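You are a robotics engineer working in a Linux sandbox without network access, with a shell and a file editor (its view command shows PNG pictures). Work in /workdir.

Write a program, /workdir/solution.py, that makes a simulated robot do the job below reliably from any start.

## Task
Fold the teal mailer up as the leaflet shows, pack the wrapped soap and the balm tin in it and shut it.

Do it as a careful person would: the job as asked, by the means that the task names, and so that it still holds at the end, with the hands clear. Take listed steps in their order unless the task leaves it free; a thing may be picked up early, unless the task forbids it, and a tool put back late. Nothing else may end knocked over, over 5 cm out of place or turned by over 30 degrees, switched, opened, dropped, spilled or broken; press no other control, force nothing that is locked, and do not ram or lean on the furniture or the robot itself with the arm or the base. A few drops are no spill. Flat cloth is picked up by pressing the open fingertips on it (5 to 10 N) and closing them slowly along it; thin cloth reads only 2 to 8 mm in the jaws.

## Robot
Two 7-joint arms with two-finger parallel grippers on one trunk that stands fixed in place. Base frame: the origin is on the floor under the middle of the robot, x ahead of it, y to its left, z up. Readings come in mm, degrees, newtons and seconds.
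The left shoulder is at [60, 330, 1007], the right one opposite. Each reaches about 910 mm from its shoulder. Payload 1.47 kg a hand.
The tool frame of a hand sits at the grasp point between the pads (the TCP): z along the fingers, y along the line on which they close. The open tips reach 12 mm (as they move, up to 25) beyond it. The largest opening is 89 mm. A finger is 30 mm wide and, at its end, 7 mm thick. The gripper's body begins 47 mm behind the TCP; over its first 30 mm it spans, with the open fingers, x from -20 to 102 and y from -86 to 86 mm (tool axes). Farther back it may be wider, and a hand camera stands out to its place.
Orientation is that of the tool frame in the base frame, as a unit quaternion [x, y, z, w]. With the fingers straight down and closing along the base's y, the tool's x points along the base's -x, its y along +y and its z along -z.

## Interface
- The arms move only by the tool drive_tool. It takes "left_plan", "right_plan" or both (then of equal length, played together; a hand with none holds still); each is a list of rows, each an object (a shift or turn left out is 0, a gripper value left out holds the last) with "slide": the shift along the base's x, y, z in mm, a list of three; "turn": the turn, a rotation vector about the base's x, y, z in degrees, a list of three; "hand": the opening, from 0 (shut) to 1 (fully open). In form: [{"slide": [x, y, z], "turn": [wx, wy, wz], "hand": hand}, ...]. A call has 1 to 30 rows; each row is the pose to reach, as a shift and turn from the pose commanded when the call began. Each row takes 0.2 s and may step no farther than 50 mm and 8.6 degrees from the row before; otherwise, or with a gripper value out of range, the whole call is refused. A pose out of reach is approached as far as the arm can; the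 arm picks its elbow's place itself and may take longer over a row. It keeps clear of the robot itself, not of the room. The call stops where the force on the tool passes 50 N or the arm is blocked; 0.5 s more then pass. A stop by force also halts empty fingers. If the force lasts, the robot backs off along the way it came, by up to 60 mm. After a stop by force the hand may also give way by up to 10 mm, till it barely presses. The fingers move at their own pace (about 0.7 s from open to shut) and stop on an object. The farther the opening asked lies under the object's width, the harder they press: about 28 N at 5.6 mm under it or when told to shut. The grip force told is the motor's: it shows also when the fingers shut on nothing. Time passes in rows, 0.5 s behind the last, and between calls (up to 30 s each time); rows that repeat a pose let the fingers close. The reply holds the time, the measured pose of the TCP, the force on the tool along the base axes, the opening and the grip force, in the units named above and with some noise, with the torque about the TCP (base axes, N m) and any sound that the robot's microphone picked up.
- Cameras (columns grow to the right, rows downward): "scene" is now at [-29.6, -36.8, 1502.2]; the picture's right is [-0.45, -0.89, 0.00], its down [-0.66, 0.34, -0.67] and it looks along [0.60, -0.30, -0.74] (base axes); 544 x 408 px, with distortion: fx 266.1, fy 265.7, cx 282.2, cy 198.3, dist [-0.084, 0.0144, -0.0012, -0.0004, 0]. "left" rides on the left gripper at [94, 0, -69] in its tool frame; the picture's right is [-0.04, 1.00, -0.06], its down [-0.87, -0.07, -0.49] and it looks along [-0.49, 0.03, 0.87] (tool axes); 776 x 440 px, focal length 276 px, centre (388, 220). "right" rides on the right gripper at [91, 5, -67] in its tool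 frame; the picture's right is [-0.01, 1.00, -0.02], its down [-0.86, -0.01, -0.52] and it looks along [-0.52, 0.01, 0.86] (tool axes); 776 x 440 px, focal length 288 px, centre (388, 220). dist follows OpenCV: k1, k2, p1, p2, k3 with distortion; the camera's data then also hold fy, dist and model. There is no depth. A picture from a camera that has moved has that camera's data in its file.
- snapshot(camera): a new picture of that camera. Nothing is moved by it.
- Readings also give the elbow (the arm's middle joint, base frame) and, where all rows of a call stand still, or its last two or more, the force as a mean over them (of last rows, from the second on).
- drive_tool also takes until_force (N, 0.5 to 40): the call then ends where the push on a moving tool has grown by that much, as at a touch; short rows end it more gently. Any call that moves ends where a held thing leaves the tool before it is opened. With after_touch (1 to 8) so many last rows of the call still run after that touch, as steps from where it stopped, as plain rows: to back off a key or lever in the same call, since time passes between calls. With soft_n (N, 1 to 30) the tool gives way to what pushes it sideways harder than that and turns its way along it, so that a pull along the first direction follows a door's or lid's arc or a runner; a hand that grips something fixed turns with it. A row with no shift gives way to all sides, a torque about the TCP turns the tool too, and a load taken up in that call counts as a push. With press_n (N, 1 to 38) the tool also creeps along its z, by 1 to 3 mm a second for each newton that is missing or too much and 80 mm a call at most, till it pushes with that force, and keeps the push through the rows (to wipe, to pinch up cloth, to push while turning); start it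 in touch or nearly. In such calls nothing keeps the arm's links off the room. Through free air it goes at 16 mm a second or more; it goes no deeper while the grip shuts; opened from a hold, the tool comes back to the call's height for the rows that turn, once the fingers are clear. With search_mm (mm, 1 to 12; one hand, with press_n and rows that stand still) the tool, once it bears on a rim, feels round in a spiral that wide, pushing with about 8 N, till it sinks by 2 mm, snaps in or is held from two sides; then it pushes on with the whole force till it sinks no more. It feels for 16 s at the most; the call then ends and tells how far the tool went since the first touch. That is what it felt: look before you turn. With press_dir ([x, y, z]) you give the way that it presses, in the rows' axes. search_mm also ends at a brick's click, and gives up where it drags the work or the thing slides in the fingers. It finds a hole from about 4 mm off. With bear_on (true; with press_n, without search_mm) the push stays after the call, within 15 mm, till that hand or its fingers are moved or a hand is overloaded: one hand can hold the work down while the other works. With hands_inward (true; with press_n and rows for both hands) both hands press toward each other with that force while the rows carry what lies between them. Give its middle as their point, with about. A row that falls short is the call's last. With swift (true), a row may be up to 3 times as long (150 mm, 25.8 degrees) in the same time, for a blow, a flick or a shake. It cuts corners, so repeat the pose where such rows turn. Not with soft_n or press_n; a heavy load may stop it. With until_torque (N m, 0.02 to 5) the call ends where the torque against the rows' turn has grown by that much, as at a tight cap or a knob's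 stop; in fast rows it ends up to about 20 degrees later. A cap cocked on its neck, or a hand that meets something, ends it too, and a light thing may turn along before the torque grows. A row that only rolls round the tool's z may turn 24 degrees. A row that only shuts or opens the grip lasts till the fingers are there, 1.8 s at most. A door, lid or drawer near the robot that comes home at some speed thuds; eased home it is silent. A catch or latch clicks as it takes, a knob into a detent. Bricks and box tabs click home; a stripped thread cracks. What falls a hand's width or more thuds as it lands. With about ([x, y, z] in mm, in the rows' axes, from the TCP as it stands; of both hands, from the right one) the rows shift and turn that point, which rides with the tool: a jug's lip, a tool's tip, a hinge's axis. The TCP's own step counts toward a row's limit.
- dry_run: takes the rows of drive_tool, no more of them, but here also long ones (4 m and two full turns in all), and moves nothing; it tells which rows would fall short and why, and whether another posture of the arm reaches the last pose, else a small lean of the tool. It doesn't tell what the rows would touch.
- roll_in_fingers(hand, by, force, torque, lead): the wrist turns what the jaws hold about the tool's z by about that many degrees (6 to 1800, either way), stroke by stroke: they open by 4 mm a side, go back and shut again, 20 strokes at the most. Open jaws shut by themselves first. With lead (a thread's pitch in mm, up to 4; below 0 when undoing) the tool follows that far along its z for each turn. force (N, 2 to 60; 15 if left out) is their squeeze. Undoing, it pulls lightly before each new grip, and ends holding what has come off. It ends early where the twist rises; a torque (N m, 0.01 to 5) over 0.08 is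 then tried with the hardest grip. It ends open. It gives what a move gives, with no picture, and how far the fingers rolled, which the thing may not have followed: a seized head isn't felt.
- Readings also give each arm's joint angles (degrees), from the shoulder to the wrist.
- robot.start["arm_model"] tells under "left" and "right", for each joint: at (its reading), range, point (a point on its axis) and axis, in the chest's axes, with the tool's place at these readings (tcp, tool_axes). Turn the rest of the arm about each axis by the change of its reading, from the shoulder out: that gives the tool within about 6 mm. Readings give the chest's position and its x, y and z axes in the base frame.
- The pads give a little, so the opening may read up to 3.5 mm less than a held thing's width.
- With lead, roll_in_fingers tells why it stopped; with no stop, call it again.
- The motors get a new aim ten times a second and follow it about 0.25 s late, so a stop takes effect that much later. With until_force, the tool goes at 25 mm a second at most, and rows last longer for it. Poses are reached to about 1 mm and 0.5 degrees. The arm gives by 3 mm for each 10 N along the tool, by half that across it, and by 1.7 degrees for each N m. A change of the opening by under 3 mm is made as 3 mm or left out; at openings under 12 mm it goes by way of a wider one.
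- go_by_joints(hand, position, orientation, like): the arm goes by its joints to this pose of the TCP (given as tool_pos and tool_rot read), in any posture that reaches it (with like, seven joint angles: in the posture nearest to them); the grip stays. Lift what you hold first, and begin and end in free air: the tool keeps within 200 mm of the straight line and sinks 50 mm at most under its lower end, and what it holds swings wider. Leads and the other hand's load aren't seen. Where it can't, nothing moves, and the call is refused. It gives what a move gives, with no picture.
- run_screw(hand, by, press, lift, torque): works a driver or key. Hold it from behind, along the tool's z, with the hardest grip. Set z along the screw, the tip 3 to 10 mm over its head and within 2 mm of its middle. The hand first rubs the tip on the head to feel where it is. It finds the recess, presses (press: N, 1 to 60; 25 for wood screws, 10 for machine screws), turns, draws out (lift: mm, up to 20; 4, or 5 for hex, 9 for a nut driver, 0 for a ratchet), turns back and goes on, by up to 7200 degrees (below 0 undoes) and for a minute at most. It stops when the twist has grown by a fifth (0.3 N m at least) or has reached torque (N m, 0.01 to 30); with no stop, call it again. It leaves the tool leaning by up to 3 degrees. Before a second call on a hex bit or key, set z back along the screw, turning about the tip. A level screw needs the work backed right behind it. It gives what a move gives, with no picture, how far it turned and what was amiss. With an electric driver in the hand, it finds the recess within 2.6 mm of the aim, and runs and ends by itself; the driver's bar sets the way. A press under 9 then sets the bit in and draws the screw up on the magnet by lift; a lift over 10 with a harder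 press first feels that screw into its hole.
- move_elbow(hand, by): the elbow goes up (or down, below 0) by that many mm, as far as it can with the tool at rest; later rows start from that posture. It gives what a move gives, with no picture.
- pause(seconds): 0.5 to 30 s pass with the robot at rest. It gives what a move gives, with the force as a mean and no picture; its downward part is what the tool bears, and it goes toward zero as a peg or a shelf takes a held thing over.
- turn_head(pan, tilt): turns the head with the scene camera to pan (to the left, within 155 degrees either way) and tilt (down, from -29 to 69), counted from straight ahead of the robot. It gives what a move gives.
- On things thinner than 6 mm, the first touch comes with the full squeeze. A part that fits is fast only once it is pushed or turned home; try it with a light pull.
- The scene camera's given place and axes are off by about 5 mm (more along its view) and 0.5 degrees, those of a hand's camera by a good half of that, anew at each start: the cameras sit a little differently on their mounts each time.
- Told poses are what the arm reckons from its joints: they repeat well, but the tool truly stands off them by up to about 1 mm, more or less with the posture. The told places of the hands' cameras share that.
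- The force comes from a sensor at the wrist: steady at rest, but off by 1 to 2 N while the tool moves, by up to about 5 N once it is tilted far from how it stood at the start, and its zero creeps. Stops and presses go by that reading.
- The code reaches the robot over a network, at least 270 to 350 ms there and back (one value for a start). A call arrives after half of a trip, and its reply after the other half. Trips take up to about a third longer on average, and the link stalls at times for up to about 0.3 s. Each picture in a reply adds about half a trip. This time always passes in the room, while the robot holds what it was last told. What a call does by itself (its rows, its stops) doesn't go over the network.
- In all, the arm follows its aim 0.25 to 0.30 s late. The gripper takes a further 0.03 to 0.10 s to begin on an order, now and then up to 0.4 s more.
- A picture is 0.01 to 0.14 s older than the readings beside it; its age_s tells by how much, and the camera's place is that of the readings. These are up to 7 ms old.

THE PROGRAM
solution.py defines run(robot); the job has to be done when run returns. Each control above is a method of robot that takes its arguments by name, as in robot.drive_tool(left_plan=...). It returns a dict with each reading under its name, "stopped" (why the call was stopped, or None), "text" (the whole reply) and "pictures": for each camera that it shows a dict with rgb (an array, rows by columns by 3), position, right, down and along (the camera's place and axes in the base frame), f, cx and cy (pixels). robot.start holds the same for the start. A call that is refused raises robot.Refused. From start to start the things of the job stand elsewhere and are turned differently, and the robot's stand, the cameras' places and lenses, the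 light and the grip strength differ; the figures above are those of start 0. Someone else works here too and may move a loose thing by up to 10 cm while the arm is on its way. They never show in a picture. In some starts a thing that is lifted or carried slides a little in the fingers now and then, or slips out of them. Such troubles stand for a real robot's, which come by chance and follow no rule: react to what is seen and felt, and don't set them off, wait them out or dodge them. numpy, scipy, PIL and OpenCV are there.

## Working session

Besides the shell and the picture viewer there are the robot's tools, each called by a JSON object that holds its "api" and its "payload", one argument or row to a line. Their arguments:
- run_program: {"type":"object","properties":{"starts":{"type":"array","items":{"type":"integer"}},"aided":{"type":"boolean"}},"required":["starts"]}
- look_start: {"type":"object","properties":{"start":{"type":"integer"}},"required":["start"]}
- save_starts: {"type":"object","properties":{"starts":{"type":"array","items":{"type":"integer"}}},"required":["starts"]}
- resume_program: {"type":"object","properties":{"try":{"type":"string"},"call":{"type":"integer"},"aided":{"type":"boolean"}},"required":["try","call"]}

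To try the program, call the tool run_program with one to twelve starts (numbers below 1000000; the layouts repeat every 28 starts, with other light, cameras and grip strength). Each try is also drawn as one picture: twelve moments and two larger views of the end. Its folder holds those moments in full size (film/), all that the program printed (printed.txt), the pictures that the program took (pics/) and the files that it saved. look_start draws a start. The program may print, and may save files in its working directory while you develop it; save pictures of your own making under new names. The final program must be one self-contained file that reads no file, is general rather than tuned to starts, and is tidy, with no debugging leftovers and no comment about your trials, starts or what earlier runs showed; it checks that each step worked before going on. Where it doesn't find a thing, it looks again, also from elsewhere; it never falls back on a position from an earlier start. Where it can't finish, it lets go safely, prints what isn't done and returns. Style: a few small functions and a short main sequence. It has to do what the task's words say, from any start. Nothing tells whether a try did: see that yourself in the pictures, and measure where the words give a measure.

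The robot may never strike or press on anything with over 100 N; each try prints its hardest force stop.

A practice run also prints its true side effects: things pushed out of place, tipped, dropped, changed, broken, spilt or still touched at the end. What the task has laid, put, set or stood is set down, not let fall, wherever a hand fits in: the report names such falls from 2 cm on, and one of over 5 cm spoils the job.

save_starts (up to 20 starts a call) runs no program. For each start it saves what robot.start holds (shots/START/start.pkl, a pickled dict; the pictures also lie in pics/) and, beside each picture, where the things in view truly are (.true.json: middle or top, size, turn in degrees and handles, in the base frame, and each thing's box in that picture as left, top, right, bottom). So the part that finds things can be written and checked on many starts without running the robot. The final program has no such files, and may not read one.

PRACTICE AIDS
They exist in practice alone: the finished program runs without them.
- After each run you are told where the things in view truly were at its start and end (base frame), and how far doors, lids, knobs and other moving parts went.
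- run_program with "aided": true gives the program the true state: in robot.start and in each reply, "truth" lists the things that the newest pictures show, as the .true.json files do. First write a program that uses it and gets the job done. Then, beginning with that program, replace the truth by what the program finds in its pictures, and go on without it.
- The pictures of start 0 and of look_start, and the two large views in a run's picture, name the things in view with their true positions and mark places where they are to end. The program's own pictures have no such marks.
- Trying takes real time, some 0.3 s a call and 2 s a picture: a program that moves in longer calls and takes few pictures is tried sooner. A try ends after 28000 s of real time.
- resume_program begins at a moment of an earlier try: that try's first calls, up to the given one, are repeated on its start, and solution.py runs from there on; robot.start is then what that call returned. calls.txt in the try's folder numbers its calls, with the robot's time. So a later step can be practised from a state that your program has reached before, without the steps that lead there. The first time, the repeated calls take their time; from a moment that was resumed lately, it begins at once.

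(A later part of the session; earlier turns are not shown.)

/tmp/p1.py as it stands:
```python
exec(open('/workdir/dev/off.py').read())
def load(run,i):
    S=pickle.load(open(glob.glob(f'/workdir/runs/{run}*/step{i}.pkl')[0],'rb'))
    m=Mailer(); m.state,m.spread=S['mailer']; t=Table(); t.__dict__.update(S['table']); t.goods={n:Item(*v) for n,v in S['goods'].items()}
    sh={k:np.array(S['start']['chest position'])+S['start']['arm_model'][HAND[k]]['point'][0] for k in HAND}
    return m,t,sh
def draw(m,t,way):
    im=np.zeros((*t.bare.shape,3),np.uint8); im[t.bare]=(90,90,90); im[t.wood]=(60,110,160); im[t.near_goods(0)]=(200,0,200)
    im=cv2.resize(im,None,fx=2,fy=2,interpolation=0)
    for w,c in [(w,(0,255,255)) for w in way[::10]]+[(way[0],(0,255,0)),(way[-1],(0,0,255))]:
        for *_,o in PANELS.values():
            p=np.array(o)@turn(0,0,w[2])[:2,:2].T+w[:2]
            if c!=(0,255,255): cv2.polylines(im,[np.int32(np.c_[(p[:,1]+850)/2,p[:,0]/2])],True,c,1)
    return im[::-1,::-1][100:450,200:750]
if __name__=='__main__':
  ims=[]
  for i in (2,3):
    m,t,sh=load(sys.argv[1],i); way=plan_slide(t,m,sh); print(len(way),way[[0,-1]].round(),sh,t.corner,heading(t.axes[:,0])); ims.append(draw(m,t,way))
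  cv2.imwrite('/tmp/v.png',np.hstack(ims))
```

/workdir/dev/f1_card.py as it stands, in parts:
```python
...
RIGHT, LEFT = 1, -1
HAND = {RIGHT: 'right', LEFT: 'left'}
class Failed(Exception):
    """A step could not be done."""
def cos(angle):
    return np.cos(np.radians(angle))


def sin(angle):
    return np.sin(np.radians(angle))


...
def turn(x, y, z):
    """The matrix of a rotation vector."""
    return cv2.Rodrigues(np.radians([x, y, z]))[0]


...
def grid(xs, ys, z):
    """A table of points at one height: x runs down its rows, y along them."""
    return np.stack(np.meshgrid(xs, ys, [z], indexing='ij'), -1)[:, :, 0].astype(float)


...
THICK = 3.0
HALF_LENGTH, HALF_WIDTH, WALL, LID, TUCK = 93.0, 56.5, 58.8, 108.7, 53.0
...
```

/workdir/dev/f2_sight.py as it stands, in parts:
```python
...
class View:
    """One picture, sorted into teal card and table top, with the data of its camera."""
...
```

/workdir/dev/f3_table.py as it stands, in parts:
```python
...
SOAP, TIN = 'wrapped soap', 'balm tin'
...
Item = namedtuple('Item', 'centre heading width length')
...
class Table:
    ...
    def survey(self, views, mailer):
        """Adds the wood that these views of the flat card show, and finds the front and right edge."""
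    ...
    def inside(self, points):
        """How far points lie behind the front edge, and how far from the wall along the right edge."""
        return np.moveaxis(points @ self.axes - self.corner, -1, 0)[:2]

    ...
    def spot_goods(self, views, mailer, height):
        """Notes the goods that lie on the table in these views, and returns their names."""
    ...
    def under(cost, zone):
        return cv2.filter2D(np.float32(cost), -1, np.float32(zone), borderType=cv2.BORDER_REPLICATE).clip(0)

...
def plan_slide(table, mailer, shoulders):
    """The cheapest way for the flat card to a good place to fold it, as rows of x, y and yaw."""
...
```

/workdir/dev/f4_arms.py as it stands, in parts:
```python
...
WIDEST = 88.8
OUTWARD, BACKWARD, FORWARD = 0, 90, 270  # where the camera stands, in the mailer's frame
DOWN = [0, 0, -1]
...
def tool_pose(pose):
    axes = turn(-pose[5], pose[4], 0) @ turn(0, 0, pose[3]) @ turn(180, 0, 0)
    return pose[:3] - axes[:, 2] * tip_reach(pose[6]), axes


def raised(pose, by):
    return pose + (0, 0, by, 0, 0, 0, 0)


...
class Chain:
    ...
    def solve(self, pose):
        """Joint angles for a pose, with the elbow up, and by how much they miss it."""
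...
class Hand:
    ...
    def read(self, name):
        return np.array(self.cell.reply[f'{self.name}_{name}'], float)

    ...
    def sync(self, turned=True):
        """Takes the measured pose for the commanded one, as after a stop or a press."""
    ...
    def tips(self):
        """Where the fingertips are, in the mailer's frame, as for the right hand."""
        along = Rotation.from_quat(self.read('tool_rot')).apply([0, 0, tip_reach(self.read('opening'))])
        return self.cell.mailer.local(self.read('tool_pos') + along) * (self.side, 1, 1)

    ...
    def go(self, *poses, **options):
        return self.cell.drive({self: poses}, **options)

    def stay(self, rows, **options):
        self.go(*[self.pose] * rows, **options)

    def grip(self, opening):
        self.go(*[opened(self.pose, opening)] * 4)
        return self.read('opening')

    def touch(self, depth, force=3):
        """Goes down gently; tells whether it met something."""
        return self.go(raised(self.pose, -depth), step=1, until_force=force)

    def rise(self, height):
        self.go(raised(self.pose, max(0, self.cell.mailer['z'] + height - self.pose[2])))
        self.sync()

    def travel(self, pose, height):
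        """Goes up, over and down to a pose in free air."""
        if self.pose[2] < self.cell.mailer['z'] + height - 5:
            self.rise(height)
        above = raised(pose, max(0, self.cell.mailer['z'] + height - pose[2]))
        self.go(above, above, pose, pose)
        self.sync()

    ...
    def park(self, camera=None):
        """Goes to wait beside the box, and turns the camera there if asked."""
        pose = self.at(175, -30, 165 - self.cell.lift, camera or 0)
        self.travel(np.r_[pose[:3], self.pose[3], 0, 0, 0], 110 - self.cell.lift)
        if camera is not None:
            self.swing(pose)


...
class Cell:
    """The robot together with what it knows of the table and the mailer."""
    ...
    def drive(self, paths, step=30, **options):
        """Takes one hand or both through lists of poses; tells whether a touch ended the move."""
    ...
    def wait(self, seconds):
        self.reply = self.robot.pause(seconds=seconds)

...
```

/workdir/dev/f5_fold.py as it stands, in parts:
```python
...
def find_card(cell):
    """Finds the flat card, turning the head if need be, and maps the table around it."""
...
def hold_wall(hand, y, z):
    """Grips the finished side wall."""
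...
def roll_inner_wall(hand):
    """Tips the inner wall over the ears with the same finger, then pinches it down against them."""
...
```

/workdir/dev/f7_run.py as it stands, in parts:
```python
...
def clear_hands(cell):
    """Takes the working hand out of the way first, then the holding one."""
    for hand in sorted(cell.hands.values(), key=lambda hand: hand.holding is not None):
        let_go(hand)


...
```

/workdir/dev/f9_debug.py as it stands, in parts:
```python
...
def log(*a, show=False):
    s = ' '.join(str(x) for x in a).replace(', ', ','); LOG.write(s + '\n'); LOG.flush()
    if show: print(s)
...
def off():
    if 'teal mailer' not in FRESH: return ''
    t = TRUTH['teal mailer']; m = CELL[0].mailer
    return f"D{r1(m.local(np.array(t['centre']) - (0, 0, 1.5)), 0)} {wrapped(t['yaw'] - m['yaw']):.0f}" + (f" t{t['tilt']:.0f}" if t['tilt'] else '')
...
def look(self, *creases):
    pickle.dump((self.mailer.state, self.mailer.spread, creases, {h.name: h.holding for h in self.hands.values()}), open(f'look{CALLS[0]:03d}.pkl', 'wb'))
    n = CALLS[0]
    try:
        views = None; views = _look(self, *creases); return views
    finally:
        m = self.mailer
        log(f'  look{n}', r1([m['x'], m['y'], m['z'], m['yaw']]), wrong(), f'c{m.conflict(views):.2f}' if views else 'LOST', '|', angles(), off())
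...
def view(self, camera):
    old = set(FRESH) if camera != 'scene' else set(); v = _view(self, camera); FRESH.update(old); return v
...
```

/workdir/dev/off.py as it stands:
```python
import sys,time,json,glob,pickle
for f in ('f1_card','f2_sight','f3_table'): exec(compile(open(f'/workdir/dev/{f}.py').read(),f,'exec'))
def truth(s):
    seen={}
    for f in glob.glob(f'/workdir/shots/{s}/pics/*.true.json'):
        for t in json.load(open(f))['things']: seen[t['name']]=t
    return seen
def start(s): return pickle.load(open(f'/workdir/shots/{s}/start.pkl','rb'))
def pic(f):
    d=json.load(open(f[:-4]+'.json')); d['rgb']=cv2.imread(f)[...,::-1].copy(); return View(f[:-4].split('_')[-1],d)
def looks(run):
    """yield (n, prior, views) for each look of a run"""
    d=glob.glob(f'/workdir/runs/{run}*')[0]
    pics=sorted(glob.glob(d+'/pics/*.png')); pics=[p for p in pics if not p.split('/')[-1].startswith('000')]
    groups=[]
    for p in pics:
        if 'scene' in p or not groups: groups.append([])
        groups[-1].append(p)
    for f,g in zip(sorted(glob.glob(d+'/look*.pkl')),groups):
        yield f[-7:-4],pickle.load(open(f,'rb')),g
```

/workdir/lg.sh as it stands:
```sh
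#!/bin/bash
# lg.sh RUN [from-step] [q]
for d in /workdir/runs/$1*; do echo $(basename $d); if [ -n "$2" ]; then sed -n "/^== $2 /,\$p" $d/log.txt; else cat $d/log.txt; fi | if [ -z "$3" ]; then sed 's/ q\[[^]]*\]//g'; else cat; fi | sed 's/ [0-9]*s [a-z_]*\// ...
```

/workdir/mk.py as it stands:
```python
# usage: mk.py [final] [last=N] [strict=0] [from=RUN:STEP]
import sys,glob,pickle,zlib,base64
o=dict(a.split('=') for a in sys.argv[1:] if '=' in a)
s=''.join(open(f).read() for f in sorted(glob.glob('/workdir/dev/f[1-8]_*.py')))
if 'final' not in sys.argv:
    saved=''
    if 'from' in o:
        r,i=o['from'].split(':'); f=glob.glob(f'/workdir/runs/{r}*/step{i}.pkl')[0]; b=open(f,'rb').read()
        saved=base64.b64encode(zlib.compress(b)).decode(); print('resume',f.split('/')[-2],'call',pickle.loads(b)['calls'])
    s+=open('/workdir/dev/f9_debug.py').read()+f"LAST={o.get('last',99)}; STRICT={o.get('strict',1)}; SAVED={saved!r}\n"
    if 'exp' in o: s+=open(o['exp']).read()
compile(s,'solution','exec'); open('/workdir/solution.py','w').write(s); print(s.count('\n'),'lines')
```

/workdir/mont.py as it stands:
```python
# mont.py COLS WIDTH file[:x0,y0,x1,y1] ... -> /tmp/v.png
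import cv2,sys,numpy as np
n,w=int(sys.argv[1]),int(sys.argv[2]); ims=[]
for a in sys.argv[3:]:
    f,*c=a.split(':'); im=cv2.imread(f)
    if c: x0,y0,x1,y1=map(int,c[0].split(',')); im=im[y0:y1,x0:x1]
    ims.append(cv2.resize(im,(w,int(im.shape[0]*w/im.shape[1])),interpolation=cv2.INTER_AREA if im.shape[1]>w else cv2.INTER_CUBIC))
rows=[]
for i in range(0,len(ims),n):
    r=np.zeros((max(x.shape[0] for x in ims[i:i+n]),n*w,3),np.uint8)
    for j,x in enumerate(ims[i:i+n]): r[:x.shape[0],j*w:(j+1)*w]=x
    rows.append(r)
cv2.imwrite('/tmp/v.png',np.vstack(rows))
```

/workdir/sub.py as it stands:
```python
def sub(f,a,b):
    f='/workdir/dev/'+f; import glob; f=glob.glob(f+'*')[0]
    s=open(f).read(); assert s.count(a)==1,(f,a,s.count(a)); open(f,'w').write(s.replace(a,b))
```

```bash
cd /workdir && cat > dev/f6_pack.py <<'E'


# ---------------------------------------------------------------- packing

def hand_outline(pose):
    """Points on the outside of a hand, slab by slab from the fingertips to the wrist."""
    jaw = pose[6] / 2
    slabs = [(-15, 15, jaw + 7, 0), (-15, 15, jaw + 13, 12), (-20, 20, jaw + 34, 55), (78, 105, 25, 78),
             (30, 105, 25, 112), (-37, 37, 50, 105), (-60, 0, 12, 145), (-40, 40, 40, 200), (-45, 45, 45, 300)]
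    points = [grid(np.linspace(x0, x1, 5), np.linspace(-y, y, 7), -behind) for x0, x1, y, behind in slabs]
    return pose[:3] + np.reshape(points, (-1, 3)) @ tool_pose(pose)[1].T


def clearance(cell, pose, name):
    """How far a hand that takes this item keeps from tall things, from the box and from the other item."""
    def from_block(places, half_size):
        return np.linalg.norm((np.abs(places) - half_size).clip(0), axis=1).min()

    points = hand_outline(pose)
    local = cell.mailer.local(points)
    return min(cell.table.room(points).min(), from_block(local, (95, 58, 62)), from_block(local - (0, 55, 0), (132, 5, 222)),
               *[2 * from_block((points - item.centre) @ turn(0, 0, item.heading or 0), (item.length / 2, item.width / 2, 2))
                 for other, item in cell.table.goods.items() if other != name])


def plan_grasp(hand, name):
    """The reachable grip across an item that leaves enough room with the least lean."""
    item = hand.cell.table.goods[name]
    bearing = hand.bearing(item.centre)
    headings = np.arange(0, 360, 15) if item.heading is None else item.heading + np.array([0, 180])
    poses = [np.r_[item.centre[:2], hand.cell.mailer['z'] + 2 + 15 * sin(lean), camera,
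                   lean * cos(camera), lean * sin(camera), item.width + 18]
             for camera in wrapped(headings, bearing) for lean in (9, 20, 30)]

    def cost(pose):
        return 0.4 * np.hypot(*pose[4:6]) + 0.02 * abs(pose[3] - bearing - 90) - min(30, clearance(hand.cell, pose, name))

    for pose in sorted(poses, key=cost):
        if clearance(hand.cell, pose, name) > 8 and all(hand.chain.solve(raised(pose, by))[1] < 3 for by in (0, 160)):
            return pose
    raise Failed(f'no room for the hand at the {name}')


def in_box(cell, name):
    return (np.abs(cell.mailer.local(cell.table.goods[name].centre)[:2]) < (70, 40)).all()


def spot_item(hand, name):
    """Tells whether the hand's camera sees an item, and notes its place."""
    cell = hand.cell
    return name in cell.table.spot_goods([cell.view(hand.name)], cell.mailer, cell.mailer['z'])


def search_item(hand, name):
    """Looks for an item from beside the box, turning the hand's camera round till it is seen."""
    cell = hand.cell
    for camera in (None, 90, 30, 150, 210, FORWARD):
        hand.park(camera)
        if name in cell.table.spot_goods(cell.look(), cell.mailer, cell.mailer['z']):
            return
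    raise Failed(f'the {name} is not to be seen')


def pick_up(hand, name):
    """Comes down on an item in stages, looking at each whether it still lies there, and grips it."""
    pose = plan_grasp(hand, name)
    hand.park(pose[3] - hand.cell.mailer['yaw'])
    hand.travel(raised(pose, 160), 160)
    for height in (45, 22):
        before = hand.cell.table.goods[name]
        if not spot_item(hand, name):
            raise Failed(f'the {name} is not where it was')
        item = hand.cell.table.goods[name]
        turned = 0 if item.heading is None else wrapped(item.heading - before.heading, period=180)
        if np.linalg.norm(item.centre - before.centre) > 12 or abs(turned) > 15:
            raise Failed(f'the {name} has been moved')
        pose = pose + np.r_[item.centre - before.centre, turned, 0, 0, item.width - before.width]
        hand.go(raised(pose, height), raised(pose, height))
    if hand.go(pose, step=4, until_force=6) and hand.pose[2] > pose[2] + 4:
        raise Failed(f'a finger landed on the {name}')
    hand.holding = name
    if abs(hand.grip(item.width - 9) - item.width) > 6:
        raise Failed(f'the {name} is not between the fingers')


def set_down(hand, end):
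    """Lays what the hand holds into one end of the box, clear of where the wing and the tuck flap go."""
    width, lean, nod = hand.read('opening'), 11 + 4 * end, np.clip(np.hypot(*hand.pose[4:6]) - 8, 9, 20)
    x, z = 64 + 3.5 * end - width / 2, 7.5 + width / 2 * sin(lean)

    def at(inward, y, height):
        return hand.at(end * (x - inward), y, height, FORWARD, (-end * lean, -nod), hand.pose[6])

    hand.rise(160)
    hand.park(FORWARD)
    hand.go(at(14, -10, 100), at(12, 0, 70), step=20)
    hand.sync()
    hand.go(at(0, 4, z + 12), step=5, until_force=8)
    hand.touch(hand.tips()[2] - z + 3)
    if hand.tips()[2] > z + 11:
        raise Failed(f'the {hand.holding} does not reach the floor of the box')
    hand.holding = None
    hand.grip(width + 7)
    hand.go(at(14, 0, 80), at(14, -10, 100), step=15)


def pack(cell, name, end):
    hand = cell.hands[RIGHT]
    clear_hands(cell)
    cell.hands[LEFT].travel(cell.hands[LEFT].at(250, -20, 165, FORWARD), 165)
    search_item(hand, name)
    if not in_box(cell, name):
        pick_up(hand, name)
        set_down(hand, end)
    hand.travel(hand.at(0, -15, 110, FORWARD, (0, -4), WIDEST), 110)
    return spot_item(hand, name) and in_box(cell, name)


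# ---------------------------------------------------------------- shutting the lid

def on_lid(lid, tuck, along):
    """The Y and z of a point that lies so far along the tuck flap, for these angles of the two creases."""
    return np.array([HALF_WIDTH - LID * sin(lid) - along * sin(lid + tuck),
                     WALL + THICK / 2 + LID * cos(lid) + along * cos(lid + tuck)])


def fold_wing(cell, side):
    """Pushes a wing of the upright lid well past square, so that it stays turned in."""
    holder, worker = cell.hands[-side], cell.hands[side]

    def at(x, y, z=103):
        return worker.at(x, y, z, 250, (15, -8))

    clear_hands(cell)
    worker.park(250)
    cell.look()
    hold_wall(holder, -33, 42)
    cell.look()
    worker.go(at(170, 0, 120), at(170, 95), at(120, 92))
    worker.sync()
    worker.go(at(124, 60), at(124, 38), at(110, 15), at(90, 0), at(75, 1), at(65, 5), at(59, 9), step=5)
    cell.wait(6)
    worker.go(at(75, 0), at(110, -15), at(130, -15, 130), step=15)
    worker.park()
    cell.look((('wing', side), (78, 45, 5)))
    return cell.mailer['wing', side] > 60


def fold_tuck(cell, side):
    """Presses on the tuck flap's edge: the lid leans on its wings, and the flap folds under."""
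    hand = cell.hands[side]

    def at(lid, tuck, along, ahead=0):
        return hand.at(15, *on_lid(lid, tuck, along) - (ahead, 0), FORWARD)

    clear_hands(cell)
    hand.park(FORWARD)
    cell.look()
    start = cell.mailer['lid']
    hand.travel(at(start, 0, TUCK + 10), 232)
    hand.touch(17)
    hand.go(*[at(lid, 0, 51) for lid in np.linspace(start, 26, 12)], *[at(26, tuck, 51) for tuck in range(5, 61, 5)])
    hand.go(*[at(lid, tuck, 36, 15) for lid, tuck in ((24, 80), (22, 95), (20, 110), (18, 120), (16, 130))], step=3)
    cell.wait(5)
    hand.go(*[at(18, tuck, 38, 15) for tuck in range(120, 59, -15)], *[hand.at(x, -50, 190, FORWARD) for x in (15, 150)])
    for each in cell.hands.values():
        each.park(OUTWARD)
    cell.look(('lid', (12,)), ('tuck', (72, 40, 5)))
    return cell.mailer['tuck'] > 55


def lower_lid(cell):
    """Squeezes both wings in, near their roots, and draws the lid down by them till they are inside."""
    hands = cell.hands.values()

    def at(hand, lid, x):
        return hand.at(x + 15, HALF_WIDTH - 6 - 85 * sin(lid), 59 + 85 * cos(lid), -8, (4, 0))

    for hand in hands:
        hand.park(OUTWARD)
    cell.look()
    start = cell.mailer['lid']
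    cell.drive({hand: [at(hand, start, 125), at(hand, start, 95)] for hand in hands})
    cell.drive({hand: [at(hand, start, 82.5)] for hand in hands}, step=2)
    angles = [start] * 4 + list(np.linspace(start, 76, 20))
    cell.drive({hand: [at(hand, lid, 82.5) for lid in angles] for hand in hands}, press_n=10, hands_inward=True,
               about=((cell.hands[LEFT].pose - cell.hands[RIGHT].pose)[:3] / 2).tolist())
    cell.wait(6)
    cell.drive({hand: [hand.pose + at(hand, 0, 28) - at(hand, 0, 0)] for hand in hands}, step=3)
    for hand in hands:
        hand.sync()
        hand.park()
    cell.look(('lid', (38, 25, 12)))
    return cell.mailer['lid'] > 30


def tuck_in(cell, side):
    """One fingertip pushes the lid down while the other steers the tuck flap in behind the front wall."""
    hand = cell.hands[side]

    def at(rear, front, z):
        opening = (rear - front) / cos(10)
        return hand.at(0, (rear + front) / 2, z - opening / 2 * sin(10), OUTWARD, (0, -10), opening)

    hand.travel(at(33, -54, 178), 175)
    hand.go(at(33, -54, 98), at(26, -49, 91), at(20, -46, 86), at(18, -45, 80), at(17, -47, 73), step=3)
    hand.go(*[at(17, -64, 76)] * 2, at(17, -64, 150))
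    hand.park()
    cell.look(('lid', (73, 45, 25)), ('tuck', (102, 75)))
    return cell.mailer['lid'] > 58


def press_shut(cell, side):
    hand = cell.hands[side]
    way = [hand.at(0, *on_lid(lid, 0, -12) + (7, 2), OUTWARD) for lid in (56, 65, 75, 82, 92)]
    hand.travel(way[0], 130)
    hand.go(*way, step=3, until_force=10)
    hand.stay(15, press_n=12, press_dir=DOWN, bear_on=True)
    home = hand.tips()[2] < 63
    cell.wait(8)
    hand.park()
    cell.wait(3)
    cell.look(('lid', (90, 75, 50)), ('tuck', (90, 60)))
    return home and cell.mailer['lid'] > 84
E
python3 - <<'E'
from sub import sub
sub('f3',"""    def near_goods(self""",'''    def room(self, points):
        """How far points lie from the wall and from the big things that stand on the table."""
        return np.minimum(self.inside(points)[1], self.big.query(points[:, :2])[0])

    def near_goods(self''')
sub('f3',"""        self.corner = (top @ self.axes).min(0)
""","""        self.corner = (top @ self.axes).min(0)
        covered = ~self.bare & (self.inside(self.spots).min(0) > 20)
        self.big = cKDTree(self.spots[ndimage.binary_opening(covered, np.ones((27, 27)))][:, :2])
""")
sub('f4',"""np.r_[pose[:3], self.pose[3], 0, 0, 0], 110""","""np.r_[pose[:3], self.pose[3], 0, 0, self.pose[6] if self.holding else 0], 110""")
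sub('f5',"""        hand.grip(22)
    hand.holding = None""","""        hand.grip(22)
    elif hand.holding in (SOAP, TIN):
        hand.holding = None
        if hand.read('opening') > hand.pose[6] + 3:
            hand.go(raised(hand.pose, 3 - hand.tips()[2]), step=2, until_force=4)
        hand.grip(hand.read('opening') + 10)
    hand.holding = None""")
sub('f5',"def roll_inner_wall(hand):","def roll_inner_wall(hand, holder):")
sub('f5',"""    hand.go(*[at((x + 97) / 2, z, 97 - x) for x, z in map(on_inner_wall, range(105, 151, 15))], step=4)
""","""    closing = [at((x + 97) / 2, z, 97 - x) for x, z in map(on_inner_wall, range(105, 151, 15))]
    hand.go(*closing[:2], step=4)
    if holder.holding == 'down':  # rocking the front and back wall lets the wall's top drop in between them
        sway = holder.at(0, 2.5, 0, 0) - holder.at(0, 0, 0, 0)
        holder.go(holder.pose + sway, holder.pose - sway, holder.pose, step=0.6, press_n=9, press_dir=DOWN, bear_on=True)
    hand.go(*closing[2:], step=4)
""")
sub('f5',"roll_inner_wall(worker)","roll_inner_wall(worker, holder)")
sub('f7',"""lock_side, side, side != lead
""","""lock_side, side, side != lead
    for name, end in ((SOAP, LEFT), (TIN, RIGHT)):
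        yield f'pack the {name}', pack, name, end
    for side in HAND:
        yield f'fold the {HAND[side]} wing', fold_wing, side
    yield 'fold the tuck flap', fold_tuck, lead
    yield 'lower the lid', lower_lid
    yield 'tuck the flap in', tuck_in, lead
    yield 'press the lid shut', press_shut, lead
""")
sub('f9',"if k not in ('spots', 'goods')}","if k not in ('spots', 'goods', 'big')}")
sub('f9',"cell.table.__dict__.update(S['table']);","cell.table.__dict__.update(S['table']); t = cell.table; t.big = cKDTree(t.spots[ndimage.binary_opening(~t.bare & (t.inside(t.spots).min(0) > 20), np.ones((27, 27)))][:, :2]);")
sub('f9',"    else: i = 'ALL'\n","    else: i = 'ALL'\n")
E
python3 mk.py from=074_start19:10
```

```text
resume 074_start19 call 232
1537 lines
```

{"api": "resume_program", "payload": {
  "try": "074_start19",
  "call": 232,
  "aided": true
}}

```text
start 19: the program ran to its end; ended at 859 s after 124 calls; force stops 0; side effects: none; picture: runs/076_start19/film.png
truly, at the start (base frame, mm): teal mailer middle [498.0, -192.0, 737.0], turned 165.0 degrees; wrapped soap middle [504.0, -565.0, 745.0], turned 164.0 degrees; teal mailer inside top [497.0, -196.0, 739.0], turned 165.0 degrees; balm tin middle [644.0, -545.0, 744.0], turned 26.0 degrees; teal mailer right lid wing middle [353.0, -330.0, 737.0], turned to 0.0 degrees (shut 90.0, open 0.0); teal mailer tuck flap middle [432.0, -434.0, 737.0], turned to -0.0 degrees (shut 90.0, open 0.0); teal mailer lid middle [454.0, -356.0, 737.0], turned to -0.0 degrees (shut 90.0, open 0.0); teal mailer right back ear middle [365.0, -243.0, 737.0], turned to 0.0 degrees (shut 90.0, open 0.0); teal mailer back wall middle [476.0, -275.0, 737.0], turned to -0.0 degrees (shut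 90.0, open 0.0); scrap tin middle [454.0, 66.0, 750.0], turned -45.0 degrees; knurled top nut middle [454.0, 257.0, 872.0], turned -82.0 degrees; teal mailer right front ear middle [410.0, -80.0, 737.0], turned to -0.0 degrees (shut 90.0, open 0.0); chrome handle middle [422.0, 253.0, 856.0], turned -82.0 degrees; teal mailer front wall middle [521.0, -109.0, 737.0], turned to 0.0 degrees (shut 90.0, open 0.0); teal mailer left lid wing middle [553.0, -384.0, 737.0], turned to 0.0 degrees (shut 90.0, open 0.0); teal mailer right outer wall middle [380.0, -159.0, 737.0], turned to -0.0 degrees (shut 90.0, open 0.0)
truly, at the end (base frame, mm): teal mailer middle [517.0, -207.0, 737.0], turned -109.0 degrees; wrapped soap middle [533.0, -173.0, 748.0], turned 163.0 degrees; teal mailer inside top [520.0, -208.0, 739.0], turned -109.0 degrees; balm tin middle [510.0, -247.0, 747.0], turned 112.0 degrees; teal mailer lid middle [570.0, -225.0, 851.0], turned to 1.4 degrees (shut 90.0, open 0.0); teal mailer front wall middle [463.0, -189.0, 766.0], turned to 89.3 degrees (shut 90.0, open 0.0); teal mailer tuck flap middle [569.0, -225.0, 932.0], turned to 0.0 degrees (shut 90.0, open 0.0); teal mailer right wall top middle [488.0, -293.0, 796.0], turned to 88.2 degrees (shut 90.0, open 0.0); teal mailer left wall top middle [546.0, -122.0, 796.0], turned to 92.9 degrees (shut 90.0, open 0.0); teal mailer back wall middle [570.0, -225.0, 767.0], turned to 89.3 degrees (shut 90.0, open 0.0); teal mailer right inner wall middle [489.0, -289.0, 767.0], turned to 91.1 degrees (shut 90.0, open 0.0); teal mailer right lid wing middle [536.0, -323.0, 852.0], turned to 1.3 degrees (shut 90.0, open 0.0); teal mailer left inner wall middle [544.0, -125.0, 767.0], turned to 86.4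 degrees (shut 90.0, open 0.0); teal mailer left lid wing middle [603.0, -127.0, 852.0], turned to 0.0 degrees (shut 90.0, open 0.0); teal mailer right front ear middle [457.0, -282.0, 766.0], turned to 89.5 degrees (shut 90.0, open 0.0); teal mailer left outer wall middle [547.0, -118.0, 767.0], turned to 89.5 degrees (shut 90.0, open 0.0)
truly, parts that move: teal mailer right lid wing turns from 90 (shut) to 0 (open) degrees: 0 at the start, 0 to 1.4 on the way, 1.3 at the end; teal mailer tuck flap turns from 90 (shut) to 0 (open) degrees: -0 at the start, -0 to -0 on the way, 0 at the end; teal mailer lid turns from 90 (shut) to 0 (open) degrees: -0 at the start, -2.8 to 4 on the way, 1.4 at the end; teal mailer right back ear turns from 90 (shut) to 0 (open) degrees: 0 at the start, 0 to 90 on the way, 89.5 at the end; teal mailer back wall turns from 90 (shut) to 0 (open) degrees: -0 at the start, -0 to 89.3 on the way, 89.3 at the end; teal mailer right front ear turns from 90 (shut) to 0 (open) degrees: -0 at the start, -0 to 90 on the way, 89.5 at the end; teal mailer front wall turns from 90 (shut) to 0 (open) degrees: 0 at the start, 0 to 89.3 on the way, 89.3 at the end; teal mailer left lid wing turns from 90 (shut) to 0 (open) degrees: 0 at the start, 0 to 0 on the way, 0 at the end
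  !#291 lock_side/roll_inner_wall:1138 stopped in row 4 (left hand): the held thing left the tool; the commanded pose is now the measured one
CHECK FAILED 13 pack the balm tin #356 bw=89 fw=89 lbe=90 lfe=90 liw=86 low=90 lwt=93 rbe=90 rfe=90 riw=91 row=90 rwt=88 D[-1,-1,-1] -0
END 13 #356 bw=89 fw=89 lbe=90 lfe=90 liw=86 low=90 lwt=93 rbe=90 rfe=90 riw=91 row=90 rwt=88 D[-1,-1,-1] -0
```

```bash
cd /workdir && ./lg.sh 076 10 | sed '/^== 11/,/^== 12/d'
```

```text
076_start19
== 10 lock the right inner wall call 233
#235 carry:923 l[91.4,2.4,-20.8] F[0.1,-0.6,2.4] o3  D[-2,1,-42] -0
#236 grip:637 l[91.6,2.6,20.0] F[0.4,0.1,-0.3] o22 lbe=79 lfe=79 low=46 D[-2,1,0] -0
  look242 [512.7,-209.7,736.0,-107.6] lbe:83/74 c0.14 |  D[-1,0,0] -0
#247 touch:642 l[98.5,0.1,57.5] F[0.4,-0.3,0.8] o50  D[-1,0,0] -0
#248 hold_upright:894 l[89.1,1.3,47.1] F[0.3,-0.2,9.2] o13 bw=88 fw=87 lbe=82 lfe=80 low=35 l=-0 D[-1,0,0] -0
#249 hold_upright:896 l[89.7,-0.8,48.0] F[-0.1,-0.2,4.3] o20 fw=84 low=38 D[-1,0,0] -0
#250 hold_upright:897 l[89.4,0.5,47.8] F[0.5,-0.3,8.4] o21  D[-1,0,0] -0
  look250 [513.4,-210.0,736.0,-107.6]  c0.06 |  D[-1,-1,0] -0
#253 stand_outer_wall:1116 r[206.9,-11.7,54.5] F[-0.4,-0.5,-0.3] o0 H[0,0,8] row=46 D[-1,-1,0] -0
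#254 stand_outer_wall:1118 r[125.1,-15.8,106.6] F[-0.1,-0.3,-0.1] o45 H[1,0,8] rfe=89 riw=3 row=87 rwt=10 D[-1,-1,1] -0
#255 roll_inner_wall:1130 r[78.2,-13.2,67.6] F[0.6,-0.8,1.8] o45 H[1,-1,8] rbe=90 riw=12 row=90 rwt=73 D[-1,-1,0] -0
#256 roll_inner_wall:1132 r[75.2,-11.3,46.2] F[-0.4,-1.5,2.2] o44 H[1,-1,8] riw=14 rwt=99 D[-1,-1,0] -0
#257 roll_inner_wall:1135 l[89.0,-0.4,46.5] F[0.9,-1.9,9.3] o21  D[-1,-1,0] -0
#258 roll_inner_wall:1136 r[81.6,-10.3,30.2] F[-1.7,0.5,2.0] o32 H[0,-1,9] fw=87 riw=46 D[-1,-1,0] 1
#259 roll_inner_wall:1138 r[89.9,-8.6,12.3] F[1.0,-2.7,8.9] o9 H[-1,-1,8] low=33 riw=109 rwt=71 D[-1,0,0] -0
#260 roll_inner_wall:1142 r[90.1,-9.4,10.3] F[-0.5,-0.6,-0.3] o12 H[0,-1,9] riw=100 rwt=80 D[-1,0,0] -0
#261 roll_inner_wall:1143 r[90.1,-13.1,76.2] F[-0.6,-0.5,-0.6] o26 H[0,-1,8]  D[-1,0,0] -0
#262 roll_inner_wall:1144 r[87.9,-13.8,70.3] F[-0.3,-0.6,-0.6] o0 H[0,-1,9]  D[-1,0,0] -0
  !#262 lock_side/roll_inner_wall:1144 heard: click,click
#263 touch:642 r[87.4,-13.7,63.9] F[-0.3,-0.5,0.0] o0 H[0,-1,9]  D[-1,0,0] -0
#264 lock_side:1163 r[86.4,-13.3,63.3] F[-0.1,-3.1,7.8] o0 H[0,-1,9]  D[-1,0,0] -0
#265 lock_side:1164 r[86.1,-13.3,62.3] F[1.4,-6.5,15.9] o0 H[-1,-1,8] riw=92 rwt=88 D[-1,0,0] -0
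#302 grip:637 r[90.2,-8.1,25.5] F[-0.8,-0.9,-0.7] o22  D[-1,-2,-1] -0
  look306 [517.3,-208.5,736.0,-108.7]  c0.06 |  D[-1,-2,-1] -0
#314 pick_up:1248 r[343.2,101.8,53.9] F[-1.5,-0.6,-0.6] o70  D[-1,-2,-1] -0
#316 pick_up:1248 r[343.6,99.8,31.8] F[-1.3,-0.4,-0.9] o70  D[-1,-2,-1] -0
#317 pick_up:1249 r[343.5,99.7,9.8] F[-1.2,-0.5,-0.9] o70  D[-1,-2,-1] -0
#318 grip:637 r[344.1,99.2,10.3] F[-1.2,-0.6,-1.7] o53  D[-1,-2,-1] -0
#322 set_down:1266 r[-22.2,-0.8,70.8] F[-1.0,-0.9,-1.6] o53  D[-1,-2,-1] -0
#323 set_down:1268 r[-34.0,3.8,23.9] F[-1.2,-0.4,-1.3] o53  D[-1,-2,-1] -0
#324 touch:642 r[-33.8,4.2,21.0] F[-0.9,-0.3,-0.4] o53  D[-1,-2,-1] -0
#325 grip:637 r[-33.7,5.0,19.6] F[-1.2,-0.5,-0.1] o60  D[-1,-2,-1] -0
#326 set_down:1274 r[-20.2,-11.0,99.1] F[-1.3,-0.5,-0.4] o60  D[-1,-2,-1] -0
== 13 pack the balm tin call 329
  look333 [517.4,-208.5,736.0,-108.7]  c0.06 |  D[-1,-2,-1] -0
#341 pick_up:1248 r[280.1,226.0,49.0] F[-0.4,-0.6,-1.0] o75  D[-1,-2,-1] -0
#343 pick_up:1248 r[278.0,226.2,25.9] F[-0.5,-0.8,-1.0] o72  D[-1,-2,-1] -0
#344 pick_up:1249 r[277.9,226.1,3.9] F[-0.5,-0.8,-1.2] o72  D[-1,-2,-1] -0
#345 grip:637 r[277.3,226.1,6.0] F[-0.6,-0.6,-1.6] o57  D[-1,-2,-1] -0
#349 set_down:1266 r[25.9,-0.3,71.8] F[-0.4,-0.7,-2.1] o57  D[-1,-2,-1] -0
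#350 set_down:1268 r[38.8,3.8,29.0] F[-0.6,-0.8,-2.1] o57  D[-1,-2,-1] -0
#351 touch:642 r[39.2,4.0,13.9] F[-0.5,-0.8,-0.6] o57  D[-1,-2,-1] -0
#352 grip:637 r[38.5,3.9,13.7] F[-0.9,-1.0,1.5] o65  D[-1,-1,-1] -0
#353 set_down:1274 r[24.2,-10.3,100.0] F[-0.8,-0.7,-1.7] o65  D[-1,-1,-1] -0
CHECK FAILED 13 pack the balm tin #356 bw=89 fw=89 lbe=90 lfe=90 liw=86 low=90 lwt=93 rbe=90 rfe=90 riw=91 row=90 rwt=88 D[-1,-1,-1] -0
END 13 #356 bw=89 fw=89 lbe=90 lfe=90 liw=86 low=90 lwt=93 rbe=90 rfe=90 riw=91 row=90 rwt=88 D[-1,-1,-1] -0
```

```bash
cd /workdir && python3 mont.py 2 776 $(ls runs/076_start19/pics/*right.png | tail -4)
```

```text
(no output)
```

View /tmp/v.png

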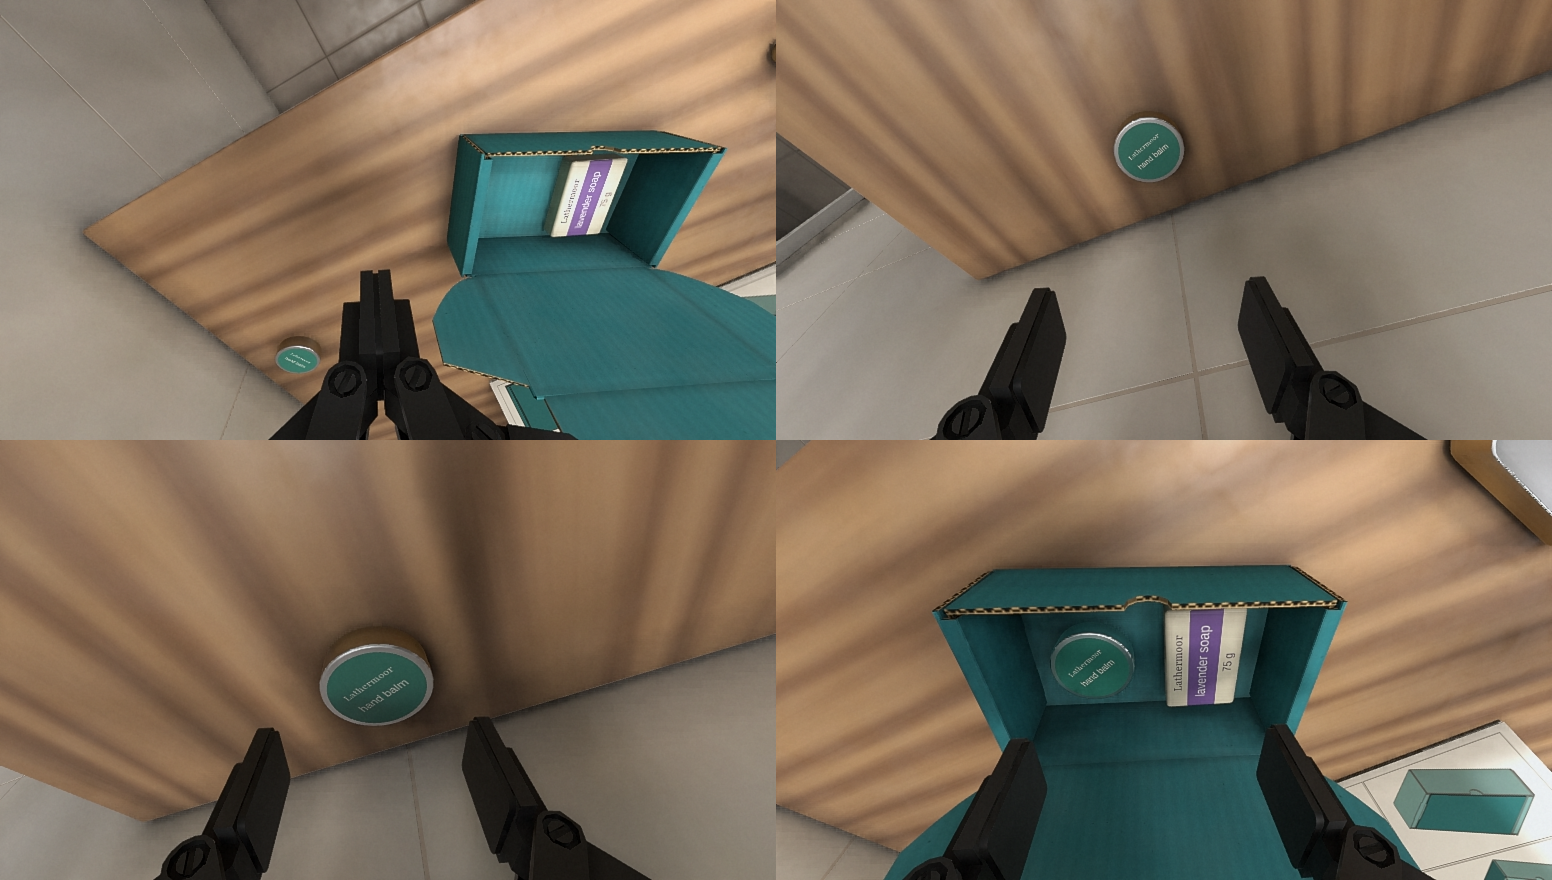

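```bash
cd /workdir && cat > /tmp/g1.py <<'E'
exec(open('/workdir/dev/off.py').read())
for f in ('f4_arms','f5_fold','f6_pack'): exec(compile(open(f'/workdir/dev/{f}.py').read(),f,'exec'))
import os
class R: pass
def mkcell(s):
    r=R(); r.start=start(s); c=Cell(r); f=f'/tmp/cell{s}.pkl'
    views=[View(k,p) for k,p in r.start['pictures'].items()]
    if os.path.exists(f): c.mailer.state,c.mailer.spread=pickle.load(open(f,'rb')); c.table.survey(views,c.mailer)
    else: find_card(c); pickle.dump((c.mailer.state,c.mailer.spread),open(f,'wb'))
    T=truth(s)
    for n in (SOAP,TIN):
        t=T[n]; c.table.goods[n]=Item(np.r_[t['centre'][:2],c.mailer['z']+19],t['yaw'] if n==SOAP else None,t['size'][1],t['size'][0])
    return c,T,views
if __name__=='__main__':
  for s in range(28):
    c,T,views=mkcell(s); out=[]
    for v in views:
        gb=v.hue[...,0]-v.hue[...,1]; P=c.table.goods[TIN].centre+grid(np.arange(-14,15,2),np.arange(-14,15,2),0)
        if v.at(v.layers,c.mailer.state,P)[...,0].mean()>0.5: out.append('%.2f'%(np.median(v.at(gb,c.mailer.state,P))-np.median(gb[v.layers[...,0]>.5])))
    way=plan_slide(c.table,c.mailer,c.shoulders); c.mailer.state.update(zip(('x','y','yaw'),way[-1]))
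    c.table.big=cKDTree([[9999,9999]]); h=c.hands[RIGHT]
    for n in (SOAP,TIN):
        g=c.table.goods[n]; d=f"{n[-4:]} L{c.mailer.local(g.centre)[:2].round().astype(int)} w{c.table.inside(g.centre)[1]:.0f}"
        try: p=plan_grasp(h,n); out.append(f"{d} lean{np.hypot(*p[4:6]):.0f} c{clearance(c,p,n):.0f} q7={h.chain.solve(p)[0][6]:.0f}")
        except Failed: out.append(d+' NONE')
        del c.table.goods[n]
    print(s,way[-1].round().astype(int),*out,flush=True)
E
python3 /tmp/g1.py
```

```text
0 [ 541 -169 -105] 0.07 soap L[231 217] w161 lean9 c91 q7=-14  tin L[348  -1] w82 lean9 c42 q7=-67
1 [ 522  -74 -102] 0.13 0.15 0.14 soap L[316 235] w103 lean9 c39 q7=-42  tin L[255 -49] w251 lean9 c42 q7=-67
2 [ 530 -171 -105] 0.09 0.11 0.09 soap L[279 133] w68 NONE  tin L[189 239] w94 lean9 c56 q7=-88
3 [573  94 -63] 0.18 0.18 0.19 soap L[268 -44] w83 lean20 c28 q7=-40  tin L[239 189] w97 NONE
4 [436  -7 -91] 0.08 0.09 soap L[313  66] w118 lean9 c51 q7=-8  tin L[242 -90] w209 lean9 c48 q7=-63
5 [ 494 -107 -101] 0.14 0.13 0.14 soap L[274  25] w122 lean9 c30 q7=155  tin L[334  98] w41 lean20 c22 q7=-80
6 [ 452 -138 -105] 0.10 0.12 0.10 soap L[368  59] w99 lean20 c42 q7=-173  tin L[322 228] w84 lean9 c45 q7=-81
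7 [428 -60 -95] 0.14 0.12 0.12 soap L[198 131] w211 lean9 c49 q7=5  tin L[324  95] w95 lean9 c56 q7=-65
8 [ 501 -214 -112] 0.10 0.12 soap L[293 173] w86 lean9 c47 q7=-92  tin L[367  87] w63 lean20 c33 q7=-70
9 [ 458 -102  -99] 0.08 0.08 0.08 soap L[265 185] w169 lean9 c43 q7=-73  tin L[259  85] w191 lean9 c44 q7=-51
10 [ 475  -88 -101] 0.10 0.11 0.11 soap L[293 130] w79 lean30 c23 q7=-31  tin L[205  92] w175 lean9 c34 q7=26
11 [413  -9 -89] 0.17 0.17 0.15 soap L[194 262] w241 lean9 c88 q7=-132  tin L[380 227] w63 lean9 c26 q7=-98
12 [ 513 -184 -105] 0.15 0.15 0.14 soap L[279  63] w113 lean9 c63 q7=-118  tin L[267 212] w52 lean20 c37 q7=-94
13 [ 450 -189 -109] 0.10 0.10 0.11 soap L[288 106] w147 lean9 c73 q7=-10  tin L[287 252] w96 lean9 c58 q7=-84
14 [ 502 -193 -107] 0.09 0.09 soap L[208 198] w98 lean9 c26 q7=-5  tin L[263 -64] w112 lean9 c51 q7=-69
15 [ 448 -176 -105] 0.06 0.05 soap L[457 -48] w40 NONE  tin L[309 -60] w188 lean9 c86 q7=-64
16 [ 492 -179 -104] 0.05 0.06 0.05 soap L[319  28] w97 lean9 c27 q7=-26  tin L[253 101] w151 lean9 c47 q7=-60
17 [ 494 -178 -107] 0.10 0.08 soap L[412  33] w111 lean9 c56 q7=-149  tin L[313 105] w197 lean9 c63 q7=-80
18 [ 506 -195 -107] 0.15 0.15 0.14 soap L[353 -14] w94 lean9 c25 q7=-34  tin L[218 148] w175 lean9 c49 q7=-74
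19 [ 497 -198 -111] 0.15 0.16 0.16 soap L[340 140] w77 lean30 c17 q7=166  tin L[270 263] w77 lean9 c39 q7=-84
20 [ 463 -144 -106] 0.06 0.07 0.08 soap L[322  17] w81 lean9 c15 q7=-28  tin L[261 112] w118 lean9 c57 q7=-57
21 [594 127 -58] 0.07 0.08 0.08 soap L[269  87] w66 lean30 c22 q7=-129  tin L[177 -95] w161 lean9 c34 q7=-98
22 [406 -60 -94] 0.13 0.15 soap L[352 139] w122 lean9 c50 q7=-8  tin L[411  17] w78 lean9 c40 q7=-76
23 [ 488 -110  -81] 0.16 0.17 0.17 soap L[ 189 -103] w249 lean9 c88 q7=93  tin L[333 -56] w123 lean9 c85 q7=-72
24 [ 507 -133 -100] 0.07 0.06 0.07 soap L[277 146] w123 lean9 c76 q7=-69  tin L[295 270] w57 lean20 c33 q7=-83
25 [ 430 -112 -114] 0.09 0.11 0.11 soap L[324  31] w132 lean9 c62 q7=-79  tin L[223  96] w211 lean9 c38 q7=19
26 [422 -95 -97] 0.08 soap L[339  82] w101 lean9 c62 q7=-115  tin L[385 -63] w81 lean9 c33 q7=-66
27 [557 141 -69] 0.09 soap L[306 -19] w95 lean9 c56 q7=-110  tin L[242 176] w127 lean30 c56 q7=-164
```

```bash
cd /workdir && cat > /tmp/t1.py <<'E'
exec(open('/tmp/p1.py').read().split("if __name__")[0])
m,t,sh=load('076_start19',13)
v=pic(sorted(glob.glob('/workdir/runs/076_start19/pics/*right.png'))[-1])
spots=m.origin+grid(np.arange(-90,91),np.arange(-60,61),21)@turn(0,0,m['yaw']).T
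rgb=v.at(v.rgb,m.state,spots); L=np.log(rgb)
e=np.linalg.norm([np.gradient(L[...,i]) for i in range(3)],axis=(0,1))
gb=L[...,1]-L[...,2]
g=lambda a:cv2.cvtColor(np.uint8(np.clip(a,0,255)),cv2.COLOR_GRAY2BGR)
im=np.hstack([np.uint8(rgb[...,::-1].clip(0,255)),g(e*1200),g((e>0.08)*255),g(128+gb*600),g((L[...,1]-L[...,0])*200)])
cv2.imwrite('/tmp/v.png',cv2.resize(im,None,fx=2.4,fy=2.4,interpolation=0))
E
python3 /tmp/t1.py
```

```text
(no output)
```

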